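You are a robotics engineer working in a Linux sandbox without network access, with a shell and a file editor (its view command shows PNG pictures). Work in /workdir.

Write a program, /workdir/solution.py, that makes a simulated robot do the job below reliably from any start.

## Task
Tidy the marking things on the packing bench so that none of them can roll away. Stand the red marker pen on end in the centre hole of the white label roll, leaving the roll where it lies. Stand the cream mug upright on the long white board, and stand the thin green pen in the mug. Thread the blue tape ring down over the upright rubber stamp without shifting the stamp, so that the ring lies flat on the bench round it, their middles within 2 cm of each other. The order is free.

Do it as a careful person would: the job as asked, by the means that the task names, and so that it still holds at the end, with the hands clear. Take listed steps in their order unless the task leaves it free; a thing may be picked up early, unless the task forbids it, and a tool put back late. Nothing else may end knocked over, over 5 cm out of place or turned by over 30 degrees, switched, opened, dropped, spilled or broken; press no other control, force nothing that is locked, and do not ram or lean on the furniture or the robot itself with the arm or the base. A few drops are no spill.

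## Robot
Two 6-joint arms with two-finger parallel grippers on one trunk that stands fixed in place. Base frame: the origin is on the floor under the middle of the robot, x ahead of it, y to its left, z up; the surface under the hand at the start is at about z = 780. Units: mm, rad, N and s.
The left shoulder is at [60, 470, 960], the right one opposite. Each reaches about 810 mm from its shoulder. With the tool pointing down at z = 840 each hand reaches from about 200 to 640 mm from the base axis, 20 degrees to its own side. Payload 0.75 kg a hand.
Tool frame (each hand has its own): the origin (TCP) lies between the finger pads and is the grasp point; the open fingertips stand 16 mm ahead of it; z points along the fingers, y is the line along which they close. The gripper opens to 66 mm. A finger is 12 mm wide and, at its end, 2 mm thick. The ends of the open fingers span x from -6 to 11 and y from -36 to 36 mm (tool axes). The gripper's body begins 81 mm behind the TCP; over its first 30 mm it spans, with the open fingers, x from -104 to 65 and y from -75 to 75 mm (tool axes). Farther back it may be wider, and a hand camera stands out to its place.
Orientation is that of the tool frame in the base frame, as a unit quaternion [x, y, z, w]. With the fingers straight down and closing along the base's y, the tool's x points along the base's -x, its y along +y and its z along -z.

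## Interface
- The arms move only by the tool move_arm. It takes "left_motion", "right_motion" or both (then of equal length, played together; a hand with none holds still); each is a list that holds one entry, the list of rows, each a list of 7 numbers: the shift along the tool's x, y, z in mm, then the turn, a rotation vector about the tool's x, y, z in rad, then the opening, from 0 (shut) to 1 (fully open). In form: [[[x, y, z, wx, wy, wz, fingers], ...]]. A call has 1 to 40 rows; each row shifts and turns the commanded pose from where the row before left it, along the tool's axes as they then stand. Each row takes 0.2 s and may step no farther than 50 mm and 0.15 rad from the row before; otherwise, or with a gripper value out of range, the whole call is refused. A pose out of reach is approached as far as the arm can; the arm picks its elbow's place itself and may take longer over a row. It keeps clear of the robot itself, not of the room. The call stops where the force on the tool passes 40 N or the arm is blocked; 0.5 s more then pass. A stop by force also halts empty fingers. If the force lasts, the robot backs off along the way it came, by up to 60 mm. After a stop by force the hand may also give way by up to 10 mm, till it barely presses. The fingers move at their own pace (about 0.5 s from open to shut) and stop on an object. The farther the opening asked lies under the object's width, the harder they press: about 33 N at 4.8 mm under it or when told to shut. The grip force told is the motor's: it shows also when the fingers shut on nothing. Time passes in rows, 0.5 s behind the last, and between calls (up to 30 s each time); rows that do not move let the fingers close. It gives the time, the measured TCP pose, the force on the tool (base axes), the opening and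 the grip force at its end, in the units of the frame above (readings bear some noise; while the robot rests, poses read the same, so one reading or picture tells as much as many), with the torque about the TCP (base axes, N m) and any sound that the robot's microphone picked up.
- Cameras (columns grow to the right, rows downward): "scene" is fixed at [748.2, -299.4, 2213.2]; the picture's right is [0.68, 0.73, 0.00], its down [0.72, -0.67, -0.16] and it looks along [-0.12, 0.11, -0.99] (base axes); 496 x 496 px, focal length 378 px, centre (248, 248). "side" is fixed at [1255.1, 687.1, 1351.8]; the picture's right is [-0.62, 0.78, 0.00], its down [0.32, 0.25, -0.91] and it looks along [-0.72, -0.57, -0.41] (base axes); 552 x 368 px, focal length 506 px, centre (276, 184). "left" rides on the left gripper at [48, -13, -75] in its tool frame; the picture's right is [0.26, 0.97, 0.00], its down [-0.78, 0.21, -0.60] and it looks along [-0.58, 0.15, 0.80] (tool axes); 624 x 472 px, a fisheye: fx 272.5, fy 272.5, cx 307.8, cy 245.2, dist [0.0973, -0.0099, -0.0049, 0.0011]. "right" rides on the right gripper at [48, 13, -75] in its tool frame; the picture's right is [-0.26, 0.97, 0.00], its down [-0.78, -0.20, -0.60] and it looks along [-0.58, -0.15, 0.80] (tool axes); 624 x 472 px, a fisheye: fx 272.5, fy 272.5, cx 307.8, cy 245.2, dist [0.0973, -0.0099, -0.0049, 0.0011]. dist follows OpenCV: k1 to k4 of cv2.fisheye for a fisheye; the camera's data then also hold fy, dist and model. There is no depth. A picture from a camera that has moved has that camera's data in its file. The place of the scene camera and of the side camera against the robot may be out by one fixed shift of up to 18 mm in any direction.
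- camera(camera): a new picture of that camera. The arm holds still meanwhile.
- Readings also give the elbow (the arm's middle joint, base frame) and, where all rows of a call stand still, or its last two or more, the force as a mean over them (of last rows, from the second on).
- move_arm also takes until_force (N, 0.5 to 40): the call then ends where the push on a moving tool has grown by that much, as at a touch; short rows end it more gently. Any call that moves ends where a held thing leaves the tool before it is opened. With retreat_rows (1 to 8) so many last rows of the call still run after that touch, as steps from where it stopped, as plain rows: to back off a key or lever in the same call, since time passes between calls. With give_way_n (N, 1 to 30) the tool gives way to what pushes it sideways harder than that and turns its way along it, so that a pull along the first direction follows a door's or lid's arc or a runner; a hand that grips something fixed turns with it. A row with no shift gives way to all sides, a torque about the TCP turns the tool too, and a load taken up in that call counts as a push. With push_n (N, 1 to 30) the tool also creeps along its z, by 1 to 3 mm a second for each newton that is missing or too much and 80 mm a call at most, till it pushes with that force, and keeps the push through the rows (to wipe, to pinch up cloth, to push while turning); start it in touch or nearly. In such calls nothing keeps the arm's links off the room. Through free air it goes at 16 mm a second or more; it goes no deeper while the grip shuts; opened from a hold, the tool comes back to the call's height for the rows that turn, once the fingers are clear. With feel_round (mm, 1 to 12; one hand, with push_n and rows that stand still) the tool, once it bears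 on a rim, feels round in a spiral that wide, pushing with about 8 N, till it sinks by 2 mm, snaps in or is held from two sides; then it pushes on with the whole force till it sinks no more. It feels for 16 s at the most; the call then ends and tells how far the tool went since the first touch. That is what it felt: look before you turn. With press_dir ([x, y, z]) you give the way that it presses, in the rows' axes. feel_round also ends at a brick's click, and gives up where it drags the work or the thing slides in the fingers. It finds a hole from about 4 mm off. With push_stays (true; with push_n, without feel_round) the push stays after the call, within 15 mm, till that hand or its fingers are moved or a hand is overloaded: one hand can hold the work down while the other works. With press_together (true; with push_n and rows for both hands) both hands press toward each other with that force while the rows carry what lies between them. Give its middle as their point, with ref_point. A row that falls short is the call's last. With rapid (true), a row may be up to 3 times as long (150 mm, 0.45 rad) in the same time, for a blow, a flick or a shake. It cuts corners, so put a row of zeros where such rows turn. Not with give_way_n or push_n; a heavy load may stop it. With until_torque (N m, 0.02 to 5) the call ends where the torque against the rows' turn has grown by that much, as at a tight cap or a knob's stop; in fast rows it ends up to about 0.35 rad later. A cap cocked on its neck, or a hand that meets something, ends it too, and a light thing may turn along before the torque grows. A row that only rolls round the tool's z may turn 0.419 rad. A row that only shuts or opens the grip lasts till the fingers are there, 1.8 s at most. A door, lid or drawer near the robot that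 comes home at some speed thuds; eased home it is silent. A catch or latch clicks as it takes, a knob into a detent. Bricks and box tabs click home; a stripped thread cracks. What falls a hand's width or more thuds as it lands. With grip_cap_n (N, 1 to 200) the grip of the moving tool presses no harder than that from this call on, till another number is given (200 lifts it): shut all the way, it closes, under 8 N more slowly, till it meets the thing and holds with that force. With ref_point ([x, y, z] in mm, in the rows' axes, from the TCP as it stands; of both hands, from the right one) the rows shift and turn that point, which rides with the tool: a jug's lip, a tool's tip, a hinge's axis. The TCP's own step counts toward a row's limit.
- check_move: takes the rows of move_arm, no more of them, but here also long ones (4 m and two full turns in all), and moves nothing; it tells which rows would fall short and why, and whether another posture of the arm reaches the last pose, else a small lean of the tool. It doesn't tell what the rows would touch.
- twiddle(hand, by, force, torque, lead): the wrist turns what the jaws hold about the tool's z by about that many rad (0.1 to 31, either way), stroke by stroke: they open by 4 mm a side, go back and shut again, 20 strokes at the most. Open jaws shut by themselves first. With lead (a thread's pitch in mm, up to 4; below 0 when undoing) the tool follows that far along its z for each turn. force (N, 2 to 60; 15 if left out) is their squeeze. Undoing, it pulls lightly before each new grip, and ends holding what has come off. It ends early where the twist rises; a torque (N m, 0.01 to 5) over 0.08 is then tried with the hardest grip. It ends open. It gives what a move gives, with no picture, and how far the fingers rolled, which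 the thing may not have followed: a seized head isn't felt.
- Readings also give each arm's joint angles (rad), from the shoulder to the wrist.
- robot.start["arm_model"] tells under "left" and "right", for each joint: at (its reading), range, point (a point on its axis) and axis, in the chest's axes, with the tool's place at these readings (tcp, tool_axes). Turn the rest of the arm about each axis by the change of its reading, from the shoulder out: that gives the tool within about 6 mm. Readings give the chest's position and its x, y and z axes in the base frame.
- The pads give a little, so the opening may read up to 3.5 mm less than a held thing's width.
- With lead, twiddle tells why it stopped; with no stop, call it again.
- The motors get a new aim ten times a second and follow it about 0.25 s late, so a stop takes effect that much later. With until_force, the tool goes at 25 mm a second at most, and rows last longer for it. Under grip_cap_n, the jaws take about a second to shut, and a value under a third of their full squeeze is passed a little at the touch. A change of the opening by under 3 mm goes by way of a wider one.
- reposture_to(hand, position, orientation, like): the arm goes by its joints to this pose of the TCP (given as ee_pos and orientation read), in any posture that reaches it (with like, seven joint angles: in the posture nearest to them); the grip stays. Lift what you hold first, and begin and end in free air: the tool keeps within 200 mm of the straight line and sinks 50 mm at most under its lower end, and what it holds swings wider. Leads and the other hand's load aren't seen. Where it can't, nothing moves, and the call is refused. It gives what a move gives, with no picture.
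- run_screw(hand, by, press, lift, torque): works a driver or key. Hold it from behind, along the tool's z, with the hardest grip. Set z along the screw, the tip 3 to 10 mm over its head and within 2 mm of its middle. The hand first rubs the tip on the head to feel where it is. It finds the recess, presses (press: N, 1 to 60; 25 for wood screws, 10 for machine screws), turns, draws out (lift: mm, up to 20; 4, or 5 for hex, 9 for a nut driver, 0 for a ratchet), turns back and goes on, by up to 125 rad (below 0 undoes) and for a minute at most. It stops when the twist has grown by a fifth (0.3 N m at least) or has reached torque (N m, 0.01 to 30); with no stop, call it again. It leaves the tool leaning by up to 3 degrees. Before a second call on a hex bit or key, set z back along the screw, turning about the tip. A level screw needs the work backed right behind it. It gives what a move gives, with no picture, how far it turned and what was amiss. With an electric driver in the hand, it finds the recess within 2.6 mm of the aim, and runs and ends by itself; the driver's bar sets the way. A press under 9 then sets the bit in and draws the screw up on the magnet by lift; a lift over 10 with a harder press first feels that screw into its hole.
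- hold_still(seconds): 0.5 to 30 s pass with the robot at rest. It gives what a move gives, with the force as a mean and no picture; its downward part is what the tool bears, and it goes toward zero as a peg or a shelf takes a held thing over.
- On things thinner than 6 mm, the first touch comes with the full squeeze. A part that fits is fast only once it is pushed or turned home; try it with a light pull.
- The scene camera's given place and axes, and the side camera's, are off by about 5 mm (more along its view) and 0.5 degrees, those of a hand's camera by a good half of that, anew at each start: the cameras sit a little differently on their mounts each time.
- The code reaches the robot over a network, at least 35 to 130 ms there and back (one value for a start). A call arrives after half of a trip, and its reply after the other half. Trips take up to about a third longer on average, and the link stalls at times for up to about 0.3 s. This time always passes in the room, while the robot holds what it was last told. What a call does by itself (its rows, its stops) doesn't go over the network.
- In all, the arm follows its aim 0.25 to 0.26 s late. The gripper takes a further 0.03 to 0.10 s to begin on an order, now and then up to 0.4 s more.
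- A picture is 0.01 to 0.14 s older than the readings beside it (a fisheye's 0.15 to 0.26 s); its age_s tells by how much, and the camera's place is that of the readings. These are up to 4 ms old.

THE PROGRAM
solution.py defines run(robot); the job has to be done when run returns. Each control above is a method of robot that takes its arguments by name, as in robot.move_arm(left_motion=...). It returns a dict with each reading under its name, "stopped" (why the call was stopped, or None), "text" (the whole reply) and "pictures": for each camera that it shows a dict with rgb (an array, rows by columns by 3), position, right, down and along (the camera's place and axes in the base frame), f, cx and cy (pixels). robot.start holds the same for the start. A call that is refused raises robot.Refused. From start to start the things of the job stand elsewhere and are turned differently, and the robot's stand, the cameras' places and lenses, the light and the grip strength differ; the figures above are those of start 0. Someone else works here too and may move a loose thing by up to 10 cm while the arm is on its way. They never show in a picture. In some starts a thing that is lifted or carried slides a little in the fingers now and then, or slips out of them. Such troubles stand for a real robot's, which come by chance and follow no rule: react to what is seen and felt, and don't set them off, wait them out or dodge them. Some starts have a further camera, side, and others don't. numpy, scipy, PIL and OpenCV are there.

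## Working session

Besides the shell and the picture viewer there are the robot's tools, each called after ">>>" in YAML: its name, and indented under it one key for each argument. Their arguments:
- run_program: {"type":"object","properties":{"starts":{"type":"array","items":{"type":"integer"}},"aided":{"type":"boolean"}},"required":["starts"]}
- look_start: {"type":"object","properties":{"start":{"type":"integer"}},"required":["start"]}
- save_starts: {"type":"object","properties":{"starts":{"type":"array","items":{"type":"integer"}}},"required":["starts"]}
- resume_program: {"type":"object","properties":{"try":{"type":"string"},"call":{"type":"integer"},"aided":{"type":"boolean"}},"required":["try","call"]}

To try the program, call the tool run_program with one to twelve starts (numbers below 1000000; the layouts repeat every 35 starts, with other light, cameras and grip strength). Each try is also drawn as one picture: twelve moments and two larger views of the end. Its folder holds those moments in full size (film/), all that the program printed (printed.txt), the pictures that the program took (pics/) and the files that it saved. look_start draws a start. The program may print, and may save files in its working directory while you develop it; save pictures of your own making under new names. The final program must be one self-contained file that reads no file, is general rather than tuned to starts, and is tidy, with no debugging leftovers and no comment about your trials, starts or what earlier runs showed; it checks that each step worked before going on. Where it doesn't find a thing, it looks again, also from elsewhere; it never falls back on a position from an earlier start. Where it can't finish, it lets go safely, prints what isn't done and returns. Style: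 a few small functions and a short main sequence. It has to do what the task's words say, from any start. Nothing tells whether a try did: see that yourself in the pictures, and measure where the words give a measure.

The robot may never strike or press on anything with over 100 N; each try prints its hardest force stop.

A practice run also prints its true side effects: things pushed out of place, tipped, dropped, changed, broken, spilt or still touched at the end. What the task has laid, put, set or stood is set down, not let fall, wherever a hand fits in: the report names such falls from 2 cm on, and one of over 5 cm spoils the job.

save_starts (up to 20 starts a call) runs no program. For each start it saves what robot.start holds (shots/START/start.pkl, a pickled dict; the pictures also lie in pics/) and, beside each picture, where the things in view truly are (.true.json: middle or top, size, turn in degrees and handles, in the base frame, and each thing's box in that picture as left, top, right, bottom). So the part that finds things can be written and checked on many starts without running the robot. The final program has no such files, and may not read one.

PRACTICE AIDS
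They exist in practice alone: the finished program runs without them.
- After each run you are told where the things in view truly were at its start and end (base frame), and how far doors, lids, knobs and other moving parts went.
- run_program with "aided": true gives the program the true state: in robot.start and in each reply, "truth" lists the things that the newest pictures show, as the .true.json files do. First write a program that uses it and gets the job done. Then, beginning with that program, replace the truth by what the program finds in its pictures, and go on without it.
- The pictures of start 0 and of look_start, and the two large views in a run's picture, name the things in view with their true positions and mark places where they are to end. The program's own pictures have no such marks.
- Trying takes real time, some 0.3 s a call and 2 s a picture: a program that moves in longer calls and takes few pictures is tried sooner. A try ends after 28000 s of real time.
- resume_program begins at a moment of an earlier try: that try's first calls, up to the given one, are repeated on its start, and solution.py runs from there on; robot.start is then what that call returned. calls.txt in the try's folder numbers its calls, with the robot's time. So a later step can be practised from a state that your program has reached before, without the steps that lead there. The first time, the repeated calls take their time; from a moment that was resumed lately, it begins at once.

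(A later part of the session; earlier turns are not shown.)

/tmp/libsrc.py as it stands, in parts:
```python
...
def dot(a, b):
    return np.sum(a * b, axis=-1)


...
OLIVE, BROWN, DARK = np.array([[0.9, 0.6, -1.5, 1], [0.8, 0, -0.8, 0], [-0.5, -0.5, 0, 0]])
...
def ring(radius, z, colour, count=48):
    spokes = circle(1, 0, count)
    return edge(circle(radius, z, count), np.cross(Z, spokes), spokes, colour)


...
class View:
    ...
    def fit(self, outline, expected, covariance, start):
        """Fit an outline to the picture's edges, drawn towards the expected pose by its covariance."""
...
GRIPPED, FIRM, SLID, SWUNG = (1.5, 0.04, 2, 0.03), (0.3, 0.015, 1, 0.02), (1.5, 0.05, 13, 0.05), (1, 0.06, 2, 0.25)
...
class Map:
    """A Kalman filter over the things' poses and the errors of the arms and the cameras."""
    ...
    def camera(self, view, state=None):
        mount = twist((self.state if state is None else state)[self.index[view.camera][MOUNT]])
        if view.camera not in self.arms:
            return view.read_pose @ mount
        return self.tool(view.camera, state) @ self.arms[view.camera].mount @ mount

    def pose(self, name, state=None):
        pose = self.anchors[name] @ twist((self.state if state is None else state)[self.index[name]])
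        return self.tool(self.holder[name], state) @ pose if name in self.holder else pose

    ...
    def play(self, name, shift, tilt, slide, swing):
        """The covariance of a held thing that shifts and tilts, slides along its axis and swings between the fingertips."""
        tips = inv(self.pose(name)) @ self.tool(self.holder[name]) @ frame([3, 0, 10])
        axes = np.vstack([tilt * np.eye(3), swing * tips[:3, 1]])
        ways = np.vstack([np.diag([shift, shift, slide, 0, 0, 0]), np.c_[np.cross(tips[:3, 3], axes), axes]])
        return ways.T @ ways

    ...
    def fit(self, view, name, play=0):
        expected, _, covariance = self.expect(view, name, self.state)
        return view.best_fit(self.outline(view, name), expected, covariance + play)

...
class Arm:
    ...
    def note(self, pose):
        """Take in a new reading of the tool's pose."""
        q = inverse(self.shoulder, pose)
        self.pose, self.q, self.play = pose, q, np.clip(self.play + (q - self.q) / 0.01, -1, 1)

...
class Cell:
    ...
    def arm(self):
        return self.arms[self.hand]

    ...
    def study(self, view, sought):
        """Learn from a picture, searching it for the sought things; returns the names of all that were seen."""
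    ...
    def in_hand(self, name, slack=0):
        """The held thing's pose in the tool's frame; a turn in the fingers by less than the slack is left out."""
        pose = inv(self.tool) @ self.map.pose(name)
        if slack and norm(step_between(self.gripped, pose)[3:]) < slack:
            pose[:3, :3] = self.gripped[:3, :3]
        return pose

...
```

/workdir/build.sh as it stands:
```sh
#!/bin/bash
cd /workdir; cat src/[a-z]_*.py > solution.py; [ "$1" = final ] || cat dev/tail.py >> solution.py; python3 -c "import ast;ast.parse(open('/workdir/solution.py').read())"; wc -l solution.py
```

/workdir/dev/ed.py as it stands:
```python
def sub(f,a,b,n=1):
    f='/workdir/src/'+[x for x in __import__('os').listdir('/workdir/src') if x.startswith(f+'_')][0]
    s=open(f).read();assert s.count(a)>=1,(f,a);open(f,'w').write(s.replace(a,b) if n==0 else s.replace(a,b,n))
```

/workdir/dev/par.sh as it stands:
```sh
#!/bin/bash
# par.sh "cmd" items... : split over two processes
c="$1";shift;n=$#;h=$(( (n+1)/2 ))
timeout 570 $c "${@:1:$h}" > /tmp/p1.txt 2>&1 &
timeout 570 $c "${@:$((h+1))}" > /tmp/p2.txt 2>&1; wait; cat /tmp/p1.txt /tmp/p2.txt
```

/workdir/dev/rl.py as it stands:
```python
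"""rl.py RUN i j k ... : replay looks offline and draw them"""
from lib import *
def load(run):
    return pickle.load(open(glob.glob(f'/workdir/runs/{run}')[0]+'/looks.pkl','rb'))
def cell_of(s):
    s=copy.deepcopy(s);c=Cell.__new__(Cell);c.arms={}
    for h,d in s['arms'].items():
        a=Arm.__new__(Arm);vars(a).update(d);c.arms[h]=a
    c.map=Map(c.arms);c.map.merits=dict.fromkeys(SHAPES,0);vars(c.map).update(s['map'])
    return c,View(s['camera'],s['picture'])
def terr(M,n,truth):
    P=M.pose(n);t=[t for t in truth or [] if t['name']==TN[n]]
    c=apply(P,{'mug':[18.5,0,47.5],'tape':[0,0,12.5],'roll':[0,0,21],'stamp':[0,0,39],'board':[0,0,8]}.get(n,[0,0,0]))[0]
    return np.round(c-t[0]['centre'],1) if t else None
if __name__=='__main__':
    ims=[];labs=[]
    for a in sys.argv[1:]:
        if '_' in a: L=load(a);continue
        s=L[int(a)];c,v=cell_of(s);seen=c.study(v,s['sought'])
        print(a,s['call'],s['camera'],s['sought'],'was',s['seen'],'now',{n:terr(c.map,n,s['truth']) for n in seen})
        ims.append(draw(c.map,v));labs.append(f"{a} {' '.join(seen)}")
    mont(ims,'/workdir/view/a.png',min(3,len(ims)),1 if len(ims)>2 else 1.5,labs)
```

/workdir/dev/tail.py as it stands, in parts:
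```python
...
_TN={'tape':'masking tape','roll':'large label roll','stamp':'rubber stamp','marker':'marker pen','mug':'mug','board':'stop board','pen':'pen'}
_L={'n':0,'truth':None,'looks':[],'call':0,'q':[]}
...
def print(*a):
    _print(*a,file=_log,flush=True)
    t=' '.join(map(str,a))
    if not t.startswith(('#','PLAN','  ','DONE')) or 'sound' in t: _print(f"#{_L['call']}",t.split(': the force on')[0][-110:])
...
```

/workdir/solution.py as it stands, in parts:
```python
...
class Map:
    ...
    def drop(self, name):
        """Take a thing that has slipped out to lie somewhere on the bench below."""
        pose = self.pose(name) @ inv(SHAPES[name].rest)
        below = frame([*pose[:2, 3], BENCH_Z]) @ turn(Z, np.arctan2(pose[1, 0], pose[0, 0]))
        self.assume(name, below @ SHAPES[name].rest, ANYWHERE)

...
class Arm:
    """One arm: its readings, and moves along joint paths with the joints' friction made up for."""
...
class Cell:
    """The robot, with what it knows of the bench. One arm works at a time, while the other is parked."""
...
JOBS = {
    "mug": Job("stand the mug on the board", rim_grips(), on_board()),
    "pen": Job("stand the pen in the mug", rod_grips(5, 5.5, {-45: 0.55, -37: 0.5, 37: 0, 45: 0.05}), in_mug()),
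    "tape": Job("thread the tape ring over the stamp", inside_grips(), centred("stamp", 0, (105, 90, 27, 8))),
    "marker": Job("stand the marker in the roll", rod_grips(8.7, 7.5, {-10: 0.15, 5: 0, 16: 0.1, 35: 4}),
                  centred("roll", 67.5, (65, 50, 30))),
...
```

View /workdir/view/a.png

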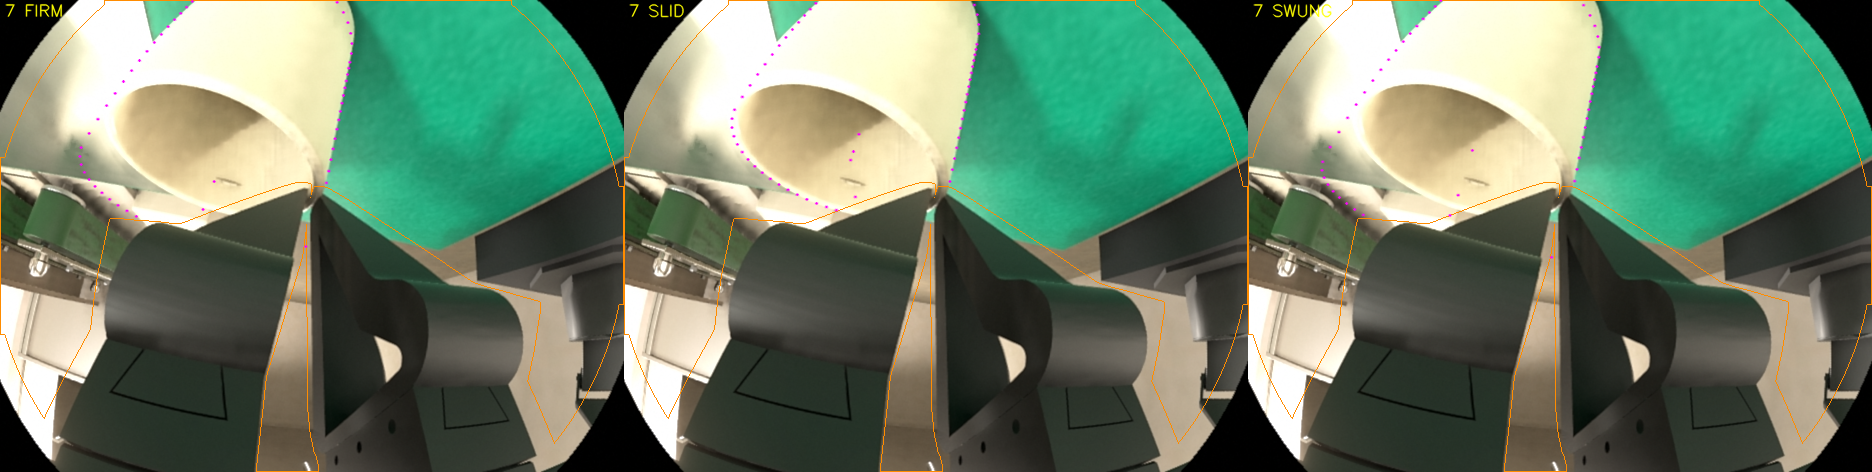

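```bash
cd /workdir/dev; cat rq.py; cat > t_mugq.py <<'E'
from rl import *
Q=[]
for r in sys.argv[1:]:
    o=[]
    for i,s in enumerate(load(r)):
        if s['camera']=='scene' or 'mug' not in s['map']['anchors']: continue
        c,v=cell_of(s);M=c.map;a=c.arms[v.camera];a.note(v.read_pose@inv(a.mount))
        eye=(inv(M.pose('mug'))@M.camera(v))[:3,3]
        if eye[2]>180 or norm(eye)>260: continue
        ob=Map.observe;Map.observe=lambda M,v,k,so:k!='mug' and ob(M,v,k,so);c.study(v,[]);Map.observe=ob
        if 'mug' in M.holder:
            q=[M.fit(v,'mug',M.play('mug',*e)).quality for e in (FIRM,SLID)];o.append(f'*{q[0]*100:.0f}/{q[1]*100:.0f}');Q.append(max(q))
        else:
            f=M.fit(v,'mug')
            if f.quality: o.append(f'{f.quality*100:.0f}');Q.append(f.quality)
    print(r[4:],' '.join(o),flush=True)
print(np.mean(Q),np.percentile(Q,10))
E
R="027_start70 027_start9 027_start50 027_start71 027_start73 027_start74 027_start75 027_start76 024_start36 024_start46 024_start49 026_start54"; ./par.sh "python3 t_mugq.py" $R
cat > /tmp/e.py <<'E'
from ed import sub
sub('b','''def flanks(''','''def mouth(eye, radius, z):
    """The inner edge of an open cylinder; from low down only its near side stands out."""
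    rows = ring(radius, z, DARK, 24)
    return rows[(eye[2] > 2 * z) | (eye[2] > z + 20) & (dot(rows[:, 6:9], eye - rows[:, :3]) > 0)]


def flanks(''')
sub('b','ring(35, 94, DARK, 24 * (eye[2] > 180))','mouth(eye, 35, 94)')
E
PYTHONPATH=. python3 /tmp/e.py;./par.sh "python3 t_mugq.py" $R
```

```text
"""rq.py name RUN... : quality of tracking one thing in all hand looks"""
from rl import *
n=sys.argv[1]
for r in sys.argv[2:]:
    o=[]
    for i,s in enumerate(load(r)):
        if s['camera']=='scene' or n not in s['map']['anchors']: continue
        c,v=cell_of(s);M=c.map;a=c.arms[v.camera];a.note(v.read_pose@inv(a.mount));M.drift(v.camera);M.calibrate_mount(v,a.width);v.hide_fingers(inv(M.camera(v))@M.tool(v.camera),a.width)
        if n in M.holder: M.assume(n,M.pose(n),IN_HAND,M.holder[n])
        f=M.fit(v,n)
        if f.information is not None and norm(f.pose[:3,3])<float(os.environ.get('D',350)): o.append(f"{i}:{f.quality*100:.0f}"+('' if f.good else '!'))
    print(r,' '.join(o))
start70 85 91 *78/79 83 91 *86/86 *67/65 *69/62
start9 99 99 *100/100 *46/94 *90/90 86
start50 96 94 *96/96 *91/91 *77/79
start71 93 91 *87/87 *83/84 *88/88 98 85
start73 12 100 98 *97/97 *94/94 *91/91
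start74 94 97 *98/97 *84/84 *89/89 80
0.8786942348570833 0.791375968992248
start75 92 93 *98/96 *92/92 *93/93 95
start76 99 91 *97/97 *96/95 *95/96 98 91
start36 86 83 *86/86 *70/76 *74/73 *80/80 81 86
start46 98 96 *72/96 81 81 *85/84 *84/84 *88/88 *89/92 93 94
start49 93 88 *67/95 *70/98 *68/96 *96/99 100 90
start54 100 95 *99/95 *70/69 *67/67 87
0.9010243713737793 0.8008897070102776
start70 81 87 *64/82 81 86 *87/89 *66/65 *75/76
start9 96 93 *93/93 *87/91 *90/90 86
start50 98 93 *94/95 *92/92 *76/77
start71 90 85 *87/87 *82/84 *84/84 98 85
start73 11 98 97 *95/94 *89/89 *88/88
start74 90 95 *93/93 *86/85 *87/86 80
0.8623742729202457 0.7897872340425532
start75 88 87 *88/89 *86/87 *85/93 95
start76 87 89 *90/92 *92/92 *91/93 96 91
start36 85 77 *82/84 *75/74 *74/71 *81/83 93 91
start46 98 91 *66/97 80 80 *87/87 *83/84 *82/84 *86/86 90 94
start49 92 86 *61/92 *62/89 *62/90 *95/96 96 90
start54 97 85 *93/92 *68/67 *63/64 87
0.877296582538401 0.7839370983377015
```

```bash
cd /workdir/dev; R="027_start70 027_start9 027_start50 027_start71 027_start73 027_start74 027_start75 027_start76 024_start36 024_start46 024_start49 026_start54"; for p in "35.5, 95" "36, 95" "35, 95"; do sed -i "s/mouth(eye, [0-9.]*, [0-9.]*)/mouth(eye, $p)/" ../src/b_shapes.py; echo $p; ./par.sh "python3 t_mugq.py" $R | grep -v "start[^7]\|start7[1-9]"; done
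```

```text
35.5, 95
start70 82 88 *64/85 80 89 *85/84 *67/67 *81/80
0.8707207923159374 0.8
0.8938882176631218 0.8161764705882353
36, 95
start70 82 87 *63/85 80 87 *82/85 *68/65 *77/79
0.862372220737044 0.7973626373626373
0.8884127720963894 0.8021390374331551
35, 95
start70 82 88 *66/85 80 90 *86/86 *64/62 *74/76
0.8722921287887034 0.7961702127659575
0.8919998090645229 0.803030303030303
```

```bash
cd /workdir/dev; sed -i "s/mouth(eye, [0-9.]*, [0-9.]*)/mouth(eye, 35.3, 95)/" ../src/b_shapes.py
cat > /tmp/e.py <<'E'
from ed import sub
sub('h','''    cell.gripped = cell.in_hand(name)
''','''    cell.gripped, width = cell.in_hand(name), cell.arm.width
''')
sub('h','''        if norm((inv(cell.gripped) - inv(cell.in_hand(name)))[:3, 3]) < 12:
''','''        slide = norm((inv(cell.gripped) - inv(cell.in_hand(name)))[:3, 3])
        if slide < 12 and abs(cell.arm.width - width) < 0.18 * width:
''')
E
PYTHONPATH=. python3 /tmp/e.py; cd ..; ./build.sh; grep -h -A3 "pick/\(lift/\)\?grip" runs/02[1-7]*/log.txt | grep -o "pick/.* w=[0-9.]*" | sed 's/pick\/\(lift\/\)\?\([a-z]*\).*w=/\2 /' | awk '$1=="grip"{printf "\n%s", $2} $1=="rise"{printf ">%s",$2}' | awk -F'>' '$1>7 && ($1-$NF>0.6||$NF-$1>0.6)' | tr '\n' ' '
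```

```text
1326 solution.py
47.1>52.2 19.1>0.0 51.8>53.2 49.6>52.5 46.5>53.1 7.7>6.2 10.8>0.0 9.6>8.6 52.1>53.2 15.7>16.8 46.9>53.0 50.6>52.4 
```

>>> run_program:
  starts: [70,77,78,80,81,82,83,84,85,86,87,88]
  aided: true

```text
start 70: the program ran to its end; ended at 227 s after 107 calls; force stops 0; side effects: none; picture: runs/028_start70/film.png
truly, at the start (base frame, mm): marker pen middle [236.0, 150.0, 789.0], turned -104.0 degrees; large label roll middle [361.0, 46.0, 801.0], turned -70.0 degrees; mug middle [480.0, 424.0, 827.0], turned 81.0 degrees; stop board middle [730.0, 118.0, 788.0], turned -66.0 degrees; pen middle [313.0, -84.0, 785.0], turned -54.0 degrees; masking tape middle [435.0, -300.0, 792.0], turned -25.0 degrees; packing bench top top [550.0, -440.0, 780.0], turned -90.0 degrees; rubber stamp middle [441.0, -140.0, 819.0], turned -90.0 degrees; backing paper strip middle [485.0, 0.0, 780.0], its own corners [[457.0, 82.0, 780.0], [484.0, -86.0, 781.0], [513.0, -82.0, 781.0], [487.0, 86.0, 780.0]], 100% lying open
truly, at the end (base frame, mm): marker pen middle [359.0, 52.0, 847.0], turned -121.0 degrees; large label roll middle [361.0, 47.0, 801.0], turned -70.0 degrees; mug middle [631.0, 72.0, 843.0], turned -18.0 degrees; stop board middle [730.0, 118.0, 788.0], turned -66.0 degrees; pen middle [606.0, 76.0, 862.0], turned -8.0 degrees; masking tape middle [440.0, -139.0, 792.0], turned 11.0 degrees; packing bench top top [550.0, -440.0, 780.0], turned -90.0 degrees
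truly, parts that move: bulb box flap turns from 0 (shut) to 150 (open) degrees: 0 at the start, 0 to 0 on the way, 0 at the end; bulb box flap turns from 0 (shut) to 150 (open) degrees: 0 at the start, 0 to 0 on the way, 0 at the end; bulb box flap turns from 0 (shut) to 150 (open) degrees: 0 at the start, 0 to 0 on the way, 0 at the end
picks  mug pen tape marker

start 77: the program ran to its end; ended at 275 s after 130 calls; force stops 0; side effects: none; picture: runs/028_start77/film.png
truly, at the start (base frame, mm): marker pen middle [384.0, 307.0, 789.0], turned 178.0 degrees; large label roll middle [457.0, 123.0, 801.0], turned -180.0 degrees; mug middle [531.0, 475.0, 827.0], turned 164.0 degrees; stop board middle [773.0, 209.0, 789.0], turned 11.0 degrees; pen middle [337.0, 59.0, 785.0], turned -46.0 degrees; masking tape middle [362.0, -267.0, 792.0], turned 99.0 degrees; packing bench top top [600.0, -340.0, 780.0], turned -90.0 degrees; rubber stamp middle [356.0, -54.0, 819.0], turned -90.0 degrees; backing paper strip middle [535.0, 100.0, 780.0], its own corners [[507.0, 182.0, 780.0], [534.0, 14.0, 781.0], [563.0, 18.0, 781.0], [537.0, 186.0, 780.0]], 100% lying open
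truly, at the end (base frame, mm): marker pen middle [455.0, 123.0, 847.0], turned -94.0 degrees; large label roll middle [457.0, 123.0, 801.0], turned -180.0 degrees; mug middle [727.0, 323.0, 845.0], turned 161.0 degrees; stop board middle [773.0, 209.0, 789.0], turned 11.0 degrees; pen middle [739.0, 310.0, 863.0], turned 24.0 degrees; masking tape middle [355.0, -54.0, 792.0], turned 109.0 degrees; packing bench top top [600.0, -340.0, 780.0], turned -90.0 degrees
truly, parts that move: cartoner's emergency stop slides from 0 (shut) to 8 (open) mm: 0 at the start, 0 to 0 on the way, 0 at the end; bulb box flap turns from 0 (shut) to 150 (open) degrees: 0 at the start, 0 to 0 on the way, 0 at the end; bulb box flap turns from 0 (shut) to 150 (open) degrees: 0 at the start, 0 to 0 on the way, 0 at the end; bulb box flap turns from 0 (shut) to 150 (open) degrees: 0 at the start, 0 to 0 on the way, 0 at the end
picks  mug mug mug pen tape marker

start 78: the program ran to its end; ended at 232 s after 105 calls; force stops 0; side effects: none; picture: runs/028_start78/film.png
truly, at the start (base frame, mm): marker pen middle [235.0, 248.0, 789.0], turned 91.0 degrees; large label roll middle [394.0, 68.0, 801.0], turned 89.0 degrees; mug middle [438.0, 326.0, 827.0], turned -12.0 degrees; stop board middle [737.0, 160.0, 789.0], turned -171.0 degrees; pen middle [270.0, 76.0, 785.0], turned 148.0 degrees; masking tape middle [314.0, -158.0, 792.0], turned -7.0 degrees; packing bench top top [550.0, -390.0, 780.0], turned -90.0 degrees; rubber stamp middle [427.0, -49.0, 819.0], turned -90.0 degrees; backing paper strip middle [485.0, 50.0, 780.0], its own corners [[457.0, 132.0, 780.0], [484.0, -36.0, 781.0], [513.0, -32.0, 781.0], [487.0, 136.0, 780.0]],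 100% lying open
truly, at the end (base frame, mm): marker pen middle [392.0, 69.0, 847.0], turned -110.0 degrees; large label roll middle [394.0, 68.0, 801.0], turned 89.0 degrees; mug middle [715.0, 291.0, 845.0], turned 66.0 degrees; stop board middle [737.0, 160.0, 789.0], turned -171.0 degrees; pen middle [717.0, 255.0, 870.0], turned -63.0 degrees; masking tape middle [428.0, -49.0, 792.0], turned -22.0 degrees; packing bench top top [550.0, -390.0, 780.0], turned -90.0 degrees
truly, parts that move: bulb box flap turns from 0 (shut) to 150 (open) degrees: 0 at the start, 0 to 0 on the way, 0 at the end; bulb box flap turns from 0 (shut) to 150 (open) degrees: 0 at the start, 0 to 0 on the way, 0 at the end; bulb box flap turns from 0 (shut) to 150 (open) degrees: 0 at the start, 0 to 0 on the way, 0 at the end
picks  mug pen tape marker

start 80: the program ran to its end; ended at 250 s after 117 calls; force stops 0; side effects: none; picture: runs/028_start80/film.png
truly, at the start (base frame, mm): marker pen middle [295.0, 184.0, 789.0], turned -141.0 degrees; large label roll middle [403.0, 70.0, 801.0], turned -92.0 degrees; mug middle [420.0, 394.0, 827.0], turned -150.0 degrees; stop board middle [701.0, 106.0, 788.0], turned -161.0 degrees; pen middle [274.0, 26.0, 785.0], turned -61.0 degrees; masking tape middle [450.0, -197.0, 792.0], turned 94.0 degrees; packing bench top top [550.0, -390.0, 780.0], turned -90.0 degrees; rubber stamp middle [400.0, -59.0, 819.0], turned -90.0 degrees; backing paper strip middle [485.0, 50.0, 780.0], its own corners [[457.0, 132.0, 780.0], [484.0, -36.0, 781.0], [513.0, -32.0, 781.0], [487.0, 136.0, 780.0]], 100% lying open
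truly, at the end (base frame, mm): marker pen middle [401.0, 76.0, 847.0], turned -120.0 degrees; large label roll middle [402.0, 71.0, 801.0], turned -92.0 degrees; mug middle [657.0, 198.0, 843.0], turned -83.0 degrees; stop board middle [701.0, 106.0, 788.0], turned -161.0 degrees; pen middle [674.0, 210.0, 869.0], turned 160.0 degrees; masking tape middle [398.0, -58.0, 792.0], turned 89.0 degrees; packing bench top top [550.0, -390.0, 780.0], turned -90.0 degrees
truly, parts that move: bulb box flap turns from 0 (shut) to 150 (open) degrees: 0 at the start, 0 to 0 on the way, 0 at the end; bulb box flap turns from 0 (shut) to 150 (open) degrees: 0 at the start, 0 to 0 on the way, 0 at the end; bulb box flap turns from 0 (shut) to 150 (open) degrees: 0 at the start, 0 to 0 on the way, 0 at the end; bulb box flap turns from 0 (shut) to 150 (open) degrees: 0 at the start, 0 to 0 on the way, 0 at the end
picks  mug mug pen tape marker

start 81: the program ran to its end; ended at 275 s after 123 calls; force stops 1, the hardest at 40 N; side effects: none; picture: runs/028_start81/film.png
truly, at the start (base frame, mm): marker pen middle [263.0, 143.0, 789.0], turned 38.0 degrees; large label roll middle [365.0, -7.0, 801.0], turned 36.0 degrees; mug middle [338.0, 317.0, 827.0], turned 136.0 degrees; stop board middle [701.0, 49.0, 789.0], turned -161.0 degrees; pen middle [269.0, -205.0, 785.0], turned 142.0 degrees; masking tape middle [394.0, -397.0, 792.0], turned -74.0 degrees; packing bench top top [550.0, -490.0, 780.0], turned -90.0 degrees; rubber stamp middle [504.0, -234.0, 819.0], turned -90.0 degrees; backing paper strip middle [485.0, -50.0, 780.0], its own corners [[457.0, 32.0, 780.0], [484.0, -136.0, 781.0], [513.0, -132.0, 781.0], [487.0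, 36.0, 780.0]], 100% lying open
truly, at the end (base frame, mm): marker pen middle [365.0, -4.0, 847.0], turned -117.0 degrees; large label roll middle [365.0, -7.0, 801.0], turned 36.0 degrees; mug middle [654.0, 135.0, 845.0], turned -87.0 degrees; stop board middle [701.0, 49.0, 789.0], turned -161.0 degrees; pen middle [632.0, 147.0, 871.0], turned 10.0 degrees; masking tape middle [504.0, -234.0, 792.0], turned -58.0 degrees; packing bench top top [550.0, -490.0, 780.0], turned -90.0 degrees
truly, parts that move: bulb box flap turns from 0 (shut) to 150 (open) degrees: 0 at the start, 0 to 0 on the way, 0 at the end; bulb box flap turns from 0 (shut) to 150 (open) degrees: 0 at the start, 0 to 0 on the way, 0 at the end; bulb box flap turns from 0 (shut) to 150 (open) degrees: 0 at the start, 0 to 0 on the way, 0 at the end; cartoner's emergency stop slides from 0 (shut) to 8 (open) mm: 0 at the start, 0 to 0 on the way, 0 at the end; bulb box flap turns from 0 (shut) to 150 (open) degrees: 0 at the start, 0 to 0 on the way, 0 at the end; bulb box flap turns from 0 (shut) to 150 (open) degrees: 0 at the start, 0 to 0 on the way, 0 at the end
picks  mug pen pen tape marker

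start 82: the program ran to its end; ended at 231 s after 111 calls; force stops 0; side effects: none; picture: runs/028_start82/film.png
truly, at the start (base frame, mm): marker pen middle [282.0, 205.0, 789.0], turned -73.0 degrees; large label roll middle [443.0, 42.0, 801.0], turned 105.0 degrees; mug middle [406.0, 376.0, 827.0], turned 75.0 degrees; stop board middle [719.0, 196.0, 789.0], turned -90.0 degrees; pen middle [310.0, -82.0, 785.0], turned 1.0 degrees; masking tape middle [398.0, -379.0, 792.0], turned -107.0 degrees; packing bench top top [600.0, -440.0, 780.0], turned -90.0 degrees; rubber stamp middle [460.0, -92.0, 819.0], turned -90.0 degrees; backing paper strip middle [535.0, 0.0, 780.0], its own corners [[507.0, 82.0, 780.0], [534.0, -86.0, 781.0], [563.0, -82.0, 781.0], [537.0, 86.0, 780.0]], 100% lying open
truly, at the end (base frame, mm): marker pen middle [440.0, 46.0, 847.0], turned -91.0 degrees; large label roll middle [443.0, 42.0, 801.0], turned 105.0 degrees; mug middle [617.0, 197.0, 844.0], turned 18.0 degrees; stop board middle [719.0, 196.0, 789.0], turned -90.0 degrees; pen middle [592.0, 170.0, 871.0], turned 67.0 degrees; masking tape middle [460.0, -93.0, 792.0], turned -137.0 degrees; packing bench top top [600.0, -440.0, 780.0], turned -90.0 degrees
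picks  mug pen tape marker

start 83: the program ran to its end; ended at 212 s after 104 calls; force stops 0; side effects: none; picture: runs/028_start83/film.png
truly, at the start (base frame, mm): marker pen middle [282.0, 239.0, 789.0], turned -45.0 degrees; large label roll middle [410.0, 63.0, 801.0], turned 94.0 degrees; mug middle [422.0, 438.0, 827.0], turned -3.0 degrees; stop board middle [765.0, 217.0, 788.0], turned 83.0 degrees; pen middle [303.0, 49.0, 785.0], turned -97.0 degrees; masking tape middle [344.0, -207.0, 792.0], turned 34.0 degrees; packing bench top top [550.0, -390.0, 780.0], turned -90.0 degrees; rubber stamp middle [377.0, -84.0, 819.0], turned -90.0 degrees; backing paper strip middle [485.0, 50.0, 780.0], its own corners [[457.0, 132.0, 780.0], [484.0, -36.0, 781.0], [513.0, -32.0, 781.0], [487.0, 136.0, 780.0]], 100% lying open
truly, at the end (base frame, mm): marker pen middle [408.0, 68.0, 847.0], turned -119.0 degrees; large label roll middle [410.0, 63.0, 801.0], turned 94.0 degrees; mug middle [657.0, 246.0, 843.0], turned 54.0 degrees; stop board middle [765.0, 217.0, 788.0], turned 83.0 degrees; pen middle [623.0, 231.0, 870.0], turned 2.0 degrees; masking tape middle [377.0, -82.0, 792.0], turned 28.0 degrees; packing bench top top [550.0, -390.0, 780.0], turned -90.0 degrees; paper scrap middle [469.0, -768.0, 780.0], turned -90.0 degrees
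truly, parts that move: bulb box flap turns from 0 (shut) to 150 (open) degrees: 0 at the start, 0 to 0 on the way, 0 at the end; bulb box flap turns from 0 (shut) to 150 (open) degrees: 0 at the start, 0 to 0 on the way, 0 at the end; bulb box flap turns from 0 (shut) to 150 (open) degrees: 0 at the start, 0 to 0 on the way, 0 at the end
picks  mug pen tape marker

start 84: the program ran to its end; ended at 266 s after 137 calls; force stops 0; side effects: none; picture: runs/028_start84/film.png
truly, at the start (base frame, mm): marker pen middle [300.0, 304.0, 789.0], turned 62.0 degrees; large label roll middle [409.0, 59.0, 801.0], turned 95.0 degrees; mug middle [468.0, 381.0, 827.0], turned -153.0 degrees; stop board middle [645.0, 138.0, 789.0], turned 177.0 degrees; pen middle [297.0, -48.0, 785.0], turned 71.0 degrees; masking tape middle [266.0, -299.0, 792.0], turned -28.0 degrees; packing bench top top [550.0, -390.0, 780.0], turned -90.0 degrees; rubber stamp middle [407.0, -131.0, 819.0], turned -90.0 degrees; backing paper strip middle [485.0, 50.0, 780.0], its own corners [[457.0, 132.0, 780.0], [484.0, -36.0, 781.0], [513.0, -32.0, 781.0], [487.0, 136.0, 780.0]], 100% lying open
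truly, at the end (base frame, mm): marker pen middle [411.0, 62.0, 847.0], turned -102.0 degrees; large label roll middle [411.0, 60.0, 801.0], turned 95.0 degrees; mug middle [639.0, 251.0, 845.0], turned 179.0 degrees; stop board middle [645.0, 138.0, 789.0], turned 177.0 degrees; pen middle [681.0, 252.0, 871.0], turned 15.0 degrees; masking tape middle [408.0, -130.0, 792.0], turned -3.0 degrees; packing bench top top [550.0, -390.0, 780.0], turned -90.0 degrees; paper scrap middle [469.0, -768.0, 780.0], turned -90.0 degrees
truly, parts that move: bulb box flap turns from 0 (shut) to 150 (open) degrees: 0 at the start, 0 to 0 on the way, 0 at the end; bulb box flap turns from 0 (shut) to 150 (open) degrees: 0 at the start, 0 to 0 on the way, 0 at the end; bulb box flap turns from 0 (shut) to 150 (open) degrees: 0 at the start, 0 to 0 on the way, 0 at the end
#14 ft arm stopped in row 11 (left hand): the held thing left the tool; the commanded pose is now the measured one
#50 eft arm stopped in row 9 (left hand): the held thing left the tool; the commanded pose is now the measured one
picks  mug mug pen pen tape marker

start 85: the program ran to its end; ended at 231 s after 108 calls; force stops 0; side effects: none; picture: runs/028_start85/film.png
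truly, at the start (base frame, mm): marker pen middle [391.0, 293.0, 789.0], turned 179.0 degrees; large label roll middle [429.0, 89.0, 801.0], turned 1.0 degrees; mug middle [521.0, 460.0, 827.0], turned 101.0 degrees; stop board middle [757.0, 177.0, 789.0], turned -128.0 degrees; pen middle [314.0, -55.0, 785.0], turned -40.0 degrees; masking tape middle [504.0, -226.0, 792.0], turned 164.0 degrees; packing bench top top [600.0, -390.0, 780.0], turned -90.0 degrees; rubber stamp middle [485.0, -107.0, 819.0], turned -90.0 degrees; backing paper strip middle [535.0, 50.0, 780.0], its own corners [[507.0, 132.0, 780.0], [534.0, -36.0, 781.0], [563.0, -32.0, 781.0], [537.0, 136.0, 780.0]], 100% lying open
truly, at the end (base frame, mm): marker pen middle [429.0, 91.0, 847.0], turned -117.0 degrees; large label roll middle [429.0, 89.0, 801.0], turned 1.0 degrees; mug middle [683.0, 256.0, 845.0], turned 19.0 degrees; stop board middle [757.0, 177.0, 789.0], turned -128.0 degrees; pen middle [653.0, 269.0, 871.0], turned -44.0 degrees; masking tape middle [485.0, -106.0, 792.0], turned 149.0 degrees; packing bench top top [600.0, -390.0, 780.0], turned -90.0 degrees
truly, parts that move: bulb box flap turns from 0 (shut) to 150 (open) degrees: 0 at the start, 0 to 0 on the way, 0 at the end
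picks  mug pen tape marker

start 86: the program ran to its end; ended at 232 s after 113 calls; force stops 0; side effects: none; picture: runs/028_start86/film.png
truly, at the start (base frame, mm): marker pen middle [268.0, 275.0, 789.0], turned -115.0 degrees; large label roll middle [397.0, 49.0, 801.0], turned 90.0 degrees; mug middle [450.0, 226.0, 827.0], turned 162.0 degrees; stop board middle [737.0, 110.0, 788.0], turned 91.0 degrees; pen middle [296.0, 6.0, 785.0], turned 84.0 degrees; masking tape middle [334.0, -173.0, 792.0], turned 180.0 degrees; packing bench top top [550.0, -390.0, 780.0], turned -90.0 degrees; rubber stamp middle [358.0, -61.0, 819.0], turned -90.0 degrees; backing paper strip middle [485.0, 50.0, 780.0], its own corners [[457.0, 132.0, 780.0], [484.0, -36.0, 781.0], [513.0, -32.0, 781.0], [487.0, 136.0, 780.0]], 100% lying open
truly, at the end (base frame, mm): marker pen middle [393.0, 52.0, 847.0], turned -114.0 degrees; large label roll middle [397.0, 49.0, 801.0], turned 90.0 degrees; mug middle [602.0, 128.0, 843.0], turned 147.0 degrees; stop board middle [737.0, 110.0, 788.0], turned 91.0 degrees; pen middle [639.0, 124.0, 870.0], turned 14.0 degrees; masking tape middle [358.0, -60.0, 792.0], turned 169.0 degrees; packing bench top top [550.0, -390.0, 780.0], turned -90.0 degrees
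truly, parts that move: bulb box flap turns from 0 (shut) to 150 (open) degrees: 0 at the start, 0 to 0 on the way, 0 at the end; bulb box flap turns from 0 (shut) to 150 (open) degrees: 0 at the start, 0 to 0 on the way, 0 at the end; bulb box flap turns from 0 (shut) to 150 (open) degrees: 0 at the start, 0 to 0 on the way, 0 at the end; bulb box flap turns from 0 (shut) to 150 (open) degrees: 0 at the start, 0 to 0 on the way, 0 at the end
picks  mug mug pen tape marker

start 87: the program ran to its end; ended at 304 s after 134 calls; force stops 0; side effects: none; picture: runs/028_start87/film.png
truly, at the start (base frame, mm): marker pen middle [245.0, 282.0, 789.0], turned 130.0 degrees; large label roll middle [409.0, 44.0, 801.0], turned 1.0 degrees; mug middle [413.0, 417.0, 827.0], turned -24.0 degrees; stop board middle [729.0, 132.0, 789.0], turned -14.0 degrees; pen middle [280.0, 46.0, 785.0], turned 154.0 degrees; masking tape middle [295.0, -271.0, 792.0], turned -111.0 degrees; packing bench top top [550.0, -390.0, 780.0], turned -90.0 degrees; rubber stamp middle [452.0, -187.0, 819.0], turned -90.0 degrees; backing paper strip middle [485.0, 50.0, 780.0], its own corners [[457.0, 132.0, 780.0], [484.0, -36.0, 781.0], [513.0, -32.0, 781.0], [487.0, 136.0, 780.0]], 100% lying open
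truly, at the end (base frame, mm): marker pen middle [406.0, 44.0, 847.0], turned 18.0 degrees; large label roll middle [409.0, 44.0, 801.0], turned 1.0 degrees; mug middle [745.0, 238.0, 845.0], turned -97.0 degrees; stop board middle [729.0, 132.0, 789.0], turned -14.0 degrees; pen middle [731.0, 270.0, 871.0], turned 138.0 degrees; masking tape middle [451.0, -186.0, 792.0], turned -119.0 degrees; packing bench top top [550.0, -390.0, 780.0], turned -90.0 degrees
truly, parts that move: bulb box flap turns from 0 (shut) to 150 (open) degrees: 0 at the start, 0 to 0 on the way, 0 at the end; bulb box flap turns from 0 (shut) to 150 (open) degrees: 0 at the start, 0 to 0 on the way, 0 at the end; bulb box flap turns from 0 (shut) to 150 (open) degrees: 0 at the start, 0 to 0 on the way, 0 at the end
picks  mug pen tape tape marker marker

start 88: the program ran to its end; ended at 211 s after 106 calls; force stops 0; side effects: none; picture: runs/028_start88/film.png
truly, at the start (base frame, mm): marker pen middle [261.0, 267.0, 789.0], turned -131.0 degrees; large label roll middle [388.0, 43.0, 801.0], turned 68.0 degrees; mug middle [488.0, 429.0, 827.0], turned 14.0 degrees; stop board middle [723.0, 82.0, 789.0], turned 9.0 degrees; pen middle [258.0, -52.0, 785.0], turned 45.0 degrees; masking tape middle [358.0, -320.0, 792.0], turned -159.0 degrees; packing bench top top [550.0, -440.0, 780.0], turned -90.0 degrees; rubber stamp middle [364.0, -99.0, 819.0], turned -90.0 degrees; backing paper strip middle [485.0, 0.0, 780.0], its own corners [[457.0, 82.0, 780.0], [484.0, -86.0, 781.0], [513.0, -82.0, 781.0], [487.0, 86.0, 780.0]], 100% lying open
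truly, at the end (base frame, mm): marker pen middle [388.0, 44.0, 847.0], turned -117.0 degrees; large label roll middle [388.0, 43.0, 801.0], turned 68.0 degrees; mug middle [700.0, 178.0, 845.0], turned -67.0 degrees; stop board middle [723.0, 82.0, 789.0], turned 9.0 degrees; pen middle [715.0, 194.0, 871.0], turned 4.0 degrees; masking tape middle [365.0, -98.0, 792.0], turned -139.0 degrees; packing bench top top [550.0, -440.0, 780.0], turned -90.0 degrees
truly, parts that move: cartoner's emergency stop slides from 0 (shut) to 8 (open) mm: 0 at the start, 0 to 0 on the way, 0 at the end; bulb box flap turns from 0 (shut) to 150 (open) degrees: 0 at the start, 0 to 0 on the way, 0 at the end; bulb box flap turns from 0 (shut) to 150 (open) degrees: 0 at the start, 0 to 0 on the way, 0 at the end; bulb box flap turns from 0 (shut) to 150 (open) degrees: 0 at the start, 0 to 0 on the way, 0 at the end
picks  mug pen tape marker
```

```bash
cd /workdir/dev; python3 log.py 028_start77 1 32 | grep -v settle| cut -c1-150; echo; python3 log.py 028_start84 10 15 | cut -c1-150; python3 log.py 028_start84 44 56 | cut -c1-150; echo; python3 log.py 028_start87 50 112 | grep -v "settle\|LOOK.*q.*[^]]$" | cut -c1-150
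```

```text
#1 r insp/use/park/travel p[277,-552,1037] F[12,-4,6] w=66.0 
#2 l prepare/prepare/insp/travel p[526,504,1048] F[-20,-3,-7] w=66.0 
#3 LOOK3 left ['mug'] f1.0 mug q0.94 [8.3 -7.3 0.6] tilt 0/0 
PLAN left board 3.95 lean -30 [0.1 0.36 1.84 -0.65 0.72 1.38] grip [18. 31. 89.] -> [717. 298. 890.] -40 [-0.18 0.86 0.93 -0.4 0.73 0.63] 2.3s
PLAN none right board 0.0s
#4 l pick/approach/travel p[502,458,954] F[15,3,0] w=36.0 
#5 LOOK4 left [] f0.98 mug q0.91 [8.8 -5.5 0.6] tilt 0/0|board q0.96 [8.4 -5.7 -1.] tilt 0/0
#7 LOOK5 left [] f1.0 board q0.95 [8.7 -5.6 -1.] tilt 0/0
#8 l pick/approach/move p[524,439,940] F[-2,0,-9] w=36.0  miss [0.9 -0.7 -0.6]
#9 l prepare/prepare/insp/travel p[522,445,1056] F[-12,1,-6] w=36.0 
#10 LOOK6 left ['mug'] f0.98 mug q0.94 [7. -6.1 0.6] tilt 0/0|board q0.96 [8.2 -5.8 -1.] tilt 0/0
#11 l prepare/prepare/insp/travel p[519,528,1059] F[-21,-2,-9] w=36.0 
#12 LOOK7 left ['mug'] f1.0 mug q0.91 [7.3 -6.2 0.8] tilt 0/0|board q0.96 [7.7 -6.2 -1.1] tilt 0/0
PLAN left board 3.88 lean -30 [0.32 0.38 1.81 -0.66 0.78 1.48] grip [18. 31. 89.] -> [715. 297. 890.] -40 [-0.18 0.86 0.94 -0.4 0.73 0.63] 2.5s
PLAN none right board 0.0s
#13 l pick/approach/travel p[497,545,950] F[16,6,0] w=36.0 
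#14 LOOK8 left [] f0.97 mug q0.82 [7.1 -4.6 0.7] tilt 0/0|board q0.95 [6.6 -5. -1.1] tilt 0/0
#16 LOOK9 left [] f1.0 mug q0.96 [6.9 -4.3 0.7] tilt 0/0|board q0.97 [6.3 -4.6 -1.1] tilt 0/0 
#17 l pick/approach/move p[518,530,872] F[4,1,6] w=36.0  miss [-0. -1.2 1.6]
#18 LOOK10 left [] f0.93 mug q0.95 [6.8 -4.1 0.7] tilt 0/0|board q1.0 [6.1 -4.5 -1.2] tilt 0/0 
#19 l pick/lift/grip p[519,531,871] F[4,2,6] w=4.8 
#20 l pick/lift/rise/move p[517,532,900] F[-2,-2,-9] w=3.8  miss [-1.5 1.3 -0.4]
#21 LOOK11 left [] f0.9 mug* q0.83 [6.2 -3.4 -0.] tilt 6/5 
#22 l pick/lift/move p[518,527,885] F[3,-2,10] w=3.8  miss [1.2 -5.5 3.6]
#23 l pick/lift/let_go/grip p[518,527,885] F[-5,-2,-1] w=27.8 
#24 l lift/let_go/rise/move p[518,534,942] F[-1,-1,-9] w=27.8  miss [0.1 6.4 -4.4]
#25 l prepare/prepare/insp/travel p[528,520,1063] F[-20,0,-11] w=27.8 
#26 LOOK12 left ['mug'] f1.0 mug q0.95 [8.3 -6.8 2.7] tilt 4/0|board q0.98 [5.8 -4.3 -1.2] tilt 0/0
PLAN left board 3.95 lean -34 [0.33 0.38 1.83 -0.77 0.8 1.63] grip [18. 31. 89.] -> [713. 299. 890.] -40 [-0.18 0.85 0.96 -0.41 0.72 0.64] 2.6s
PLAN none right board 0.0s
#27 l pick/approach/travel p[498,540,951] F[14,6,0] w=35.8 
#28 LOOK13 left [] f0.95 mug q0.94 [8.4 -6.9 1.9] tilt 2/0|board q0.94 [5.7 -8.5 -1.2] tilt 0/0
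#30 LOOK14 left [] f0.98 mug q0.92 [8.3 -6.9 1.8] tilt 2/0|board q0.96 [5.7 -8.6 -1.2] tilt 0/0 
#31 l pick/approach/move p[520,524,872] F[4,2,6] w=35.8  miss [0.6 -0.8 1.2]
#32 LOOK15 left [] f0.82 mug q0.89 [8.3 -6.8 1.6] tilt 2/0|board q1.0 [5.6 -8.7 -1.2] tilt 0/0 

#10 LOOK6 left [] f0.75 mug q0.91 [3.9 -2.3 1.1] tilt 0/0|board q1.0 [5.1 -2.7 -1.1] tilt 0/0
#11 l pick/lift/grip p[452,409,867] F[3,0,6] w=5.8 
#12 l pick/lift/rise/move p[452,410,891] F[5,0,-11] w=5.5  miss [-1.3 1.2 -4.6]
#13 LOOK7 left [] fNone mug* q0.93 [3.4 -1.5 0.4] tilt 3/2|board q1.0 [5. -2.8 -1.] tilt 0/0 
PLAN left board 0.33 lean -29 [0.04 0.46 1.59 -0.39 1.45 2.35] grip [17. -31. 87.] -> [631. 231. 883.] -30 [-0.32 0.73 1.14 -0.34 0.84 0.7] 0.0s
#14 l place/lower/travel p[539,342,913] F[13,-2,0] w=0.0 stopped in row 11 (left hand): the held thing left the tool; the commanded pose is now the me
While trying to stand the mug on the board: the left arm stopped in row 11 (left hand): the held thing left the tool; the commanded pose is now the me
#15 l empty_hand/let_go/grip p[538,344,913] F[10,-1,-1] w=28.1 
#44 LOOK20 left [] f1.0 pen q0.88 [1.8 -0.8 0.] tilt 90/0 
#45 l pick/approach/move p[310,-5,792] F[1,-2,8] w=34.0  miss [0. -0.3 0.2]
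#46 LOOK21 left [] f0.63 pen q0.8 [1.8 -0.8 -0.] tilt 90/0 
#47 l pick/lift/grip p[310,-5,792] F[2,-1,9] w=8.5 
#48 l pick/lift/rise/move p[310,-6,820] F[0,1,-8] w=8.5  miss [-1.1 -0.3 -1.5]
#49 LOOK22 left [] f0.58 pen* q0.82 [1.1 -0. -0.3] tilt 91/1 
PLAN left mug 0.31 lean 14 [-1.02 0.7 1.35 -0.23 0.94 -2.08] grip [-9. 0. 42.] -> [648. 244. 918.] -78 [-0.64 0.81 1.34 1.69 1.02 -2.11] 0.0s
#50 l place/lower/travel p[416,54,902] F[-3,4,3] w=0.0 stopped in row 9 (left hand): the held thing left the tool; the commanded pose is now the measu
While trying to stand the pen in the mug: the left arm stopped in row 9 (left hand): the held thing left the tool; the commanded pose is now the measu
#51 l empty_hand/let_go/grip p[413,53,900] F[3,-5,5] w=32.0 
#52 l empty_hand/let_go/rise/move p[409,52,933] F[1,-1,-9] w=32.0  miss [-3.8 -1.1 -12.9]
#53 l empty_hand/let_go/rise/move p[413,54,948] F[0,1,-8] w=32.0  miss [0.1 1. 1.7]
DONE? pen False
#54 l prepare/prepare/insp/travel p[402,60,967] F[4,-4,-6] w=32.0 
#55 LOOK23 left ['pen'] f0.95 pen q1.0 [1.9 -1.4 1.] tilt 90/54 
#56 l prepare/prepare/insp/travel p[345,16,965] F[-13,19,-5] w=32.0 

#53 r pick/approach/move p[297,-267,869] F[0,0,-10] w=29.9  miss [1.2 0.2 -1.3]
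#54 r prepare/prepare/insp/travel p[323,-243,983] F[-1,-1,-8] w=29.9 
#56 r prepare/prepare/insp/travel p[298,-183,983] F[-10,-11,-5] w=29.9 
PLAN none left stamp 0.0s
PLAN right stamp 1.04 lean 0 [0.89 0.29 2.16 0. 0.7 -0.85] grip [2. 2. 21.] -> [451. -185. 801.] 0 [0.63 0.66 1.48 0. 1.01 -0.94] 1.8s
#58 r pick/approach/travel p[272,-204,887] F[8,10,-1] w=29.9 
#62 r pick/approach/move p[269,-207,803] F[1,2,7] w=29.9  miss [-0.8 0.1 1.4]
#64 r pick/lift/grip p[269,-208,802] F[3,4,9] w=53.6 
#65 r pick/lift/rise/move p[269,-208,829] F[0,0,-11] w=53.6  miss [-0.5 -0.6 -1.3]
PLAN right stamp 0.98 lean -1 [0.9 0.21 2.15 0.01 0.77 -0.81] grip [2. 2. 22.] -> [451. -185. 801.] 0 [0.63 0.66 1.48 0. 1.01 -0.94] 0.1s
#67 r place/lower/travel p[449,-185,898] F[-14,-9,-2] w=53.8 
#69 r place/lower/move p[453,-180,896] F[2,1,6] w=53.8  miss [1.8 1.1 3.5]
#72 r place/lower/move p[450,-180,833] F[3,2,5] w=54.1  miss [-0.2 1.1 2.6]
#76 r place/lower/move p[451,-182,812] F[3,1,4] w=54.3  miss [0.4 0.1 1.1]
#78 r place/lower/move p[450,-182,803] F[2,1,10] w=54.6  miss [0. 0.3 2.3]
#80 r place/let_go/grip p[450,-182,801] F[-2,-1,4] w=45.5 
#81 r place/let_go/rise/move p[450,-181,900] F[0,1,-8] w=45.5  miss [0.3 0.1 -1.1]
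#82 r insp/travel p[436,-244,980] F[15,8,2] w=45.5 
DONE? tape True
#84 r insp/use/park/travel p[272,-560,1039] F[12,-3,4] w=45.5 
#85 l prepare/prepare/insp/travel p[269,257,984] F[-9,10,-2] w=32.0 
PLAN none left roll 1.1s
PLAN none right roll 0.0s
PLAN left None 3.05 lean 25 [-0.81 0.4 2.09 0.04 1.1 0.05] grip [-7. 0. -4.] -> [290. 4. 796.] 25 [-1.03 0.6 1.68 -0.45 0.52 -2.24] 0.0s
PLAN none right None 0.0s
#87 l pick/approach/travel p[255,258,882] F[-2,1,3] w=41.1 
#91 l pick/approach/move p[244,276,800] F[4,-3,12] w=40.8  miss [-0.1 0.1 1.]
#93 l pick/lift/grip p[242,274,800] F[-5,2,12] w=15.6 
#94 l pick/lift/rise/move p[241,275,823] F[-2,0,-10] w=15.6  miss [-0.6 1.1 -5.6]
PLAN left None 2.99 lean 28 [-0.78 0.35 2.06 -0.07 1.23 0.06] grip [-7. 0. -4.] -> [290. 4. 796.] 24 [-1.03 0.61 1.67 -0.43 0.54 -2.26] 0.0s
#96 l place/lower/travel p[294,11,917] F[-7,12,0] w=15.6 
#98 l place/lower/move p[298,10,826] F[-1,1,4] w=15.6  miss [-0.3 -0.4 1.5]
#100 l place/lower/move p[300,10,801] F[4,-3,14] w=15.6  miss [1.5 -1. 4.6]
#102 l place/let_go/grip p[305,11,801] F[4,-2,11] w=39.3 
#103 l place/let_go/rise/move p[303,10,895] F[0,1,-10] w=39.5  miss [1. -0.9 -6.5]
DONE? marker False
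#104 l prepare/prepare/insp/travel p[298,47,982] F[-1,0,-10] w=39.5 
PLAN left roll 1.51 lean 5 [-1.13 0.87 1.07 0.04 1.28 0.42] grip [-8. 0. 11.] -> [414. 51. 858.] -80 [-0.5 0.97 1.28 -1.43 1.47 2.24] 0.5s
PLAN right roll 0.77 lean 20 [1.04 0.6 1.64 0.31 0.62 2.38] grip [-7. 0. 14.] -> [404. 42. 861.] -65 [1.22 0.79 1.43 -1.54 0.83 2.07] 0.0s
#106 l pick/approach/use/park/travel p[272,550,1046] F[12,6,5] w=39.5 
#107 r pick/approach/travel p[282,-22,884] F[-7,-13,2] w=41.6 
#111 r pick/approach/move p[292,-16,799] F[2,3,6] w=41.6  miss [-0.1 -0.2 0.5]
```

```bash
cd /workdir; cp -r src src_v7; cat > dev/drop.py <<'E'

# ---- development: forced drops
_DROP=__DROP__;_ONLY=__ONLY__
for _n in list(JOBS):
    if _n not in _ONLY: del JOBS[_n]
_travel=Cell.travel;_send=Arm.send
def _tr(s,tool):
    for n in s.map.holder:
        if n in _DROP:
            _L.setdefault('rng',np.random.default_rng(int(abs(sum(s.robot.start['left_ee_pos'])+s.robot.start['pictures']['scene']['position'][0])*10)+__SEED__))
            _L['drop']=(n,_L['rng'].uniform(*_DROP.pop(n)))
    return _travel(s,tool)
def send(s,rows):
    if not _L.get('drop'): return _send(s,rows)
    n,f=_L.pop('drop');k=max(1,min(len(rows)-2,int(f*(len(rows)-1))));o=s.opening
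    r=np.c_[rows,np.full(len(rows),o/66)][:k+2];r[k:,6]=(s.width+(-9 if n=='tape' else 9))/66
    rep=s.robot.move_arm(**{s.hand+'_motion':[r.tolist()]});_send(s,np.zeros((2,6)));s.command,s.offset,s.push=s.q,np.zeros(6),np.zeros(6)
    t=[t for t in s.robot.camera(camera='scene').get('truth') or [] if t['name']==_TN[n]]
    print('FORCED',n,round(f,2),s.pose[:3,3].round(),t and (np.round(t[0]['centre']),t[0].get('tilt')))
    return 'dropped'
Cell.travel=_tr;Arm.send=send
E
cat > dev/mkdrop.sh <<'E'
#!/bin/bash
cd /workdir; ./build.sh; sed "s/__DROP__/$1/; s/__ONLY__/'$2'/; s/__SEED__/${3:-0}/" dev/drop.py >> solution.py
E
chmod +x dev/mkdrop.sh; dev/mkdrop.sh "dict(mug=(.45,.9),pen=(.4,.9))" "mug pen"; sed -i "s/_print(f\"#{_L\['call'\]}\",t.split(': the force on')\[0\]\[-110:\])/_print(f\"#{_L['call']}\",t.split(': the force on')[0].split('; the comm')[0].replace('While trying to ','')[-90:])/" dev/tail.py;  dev/mkdrop.sh "dict(mug=(.45,.9),pen=(.4,.9))" "mug pen"
```

```text
1326 solution.py
1326 solution.py
```

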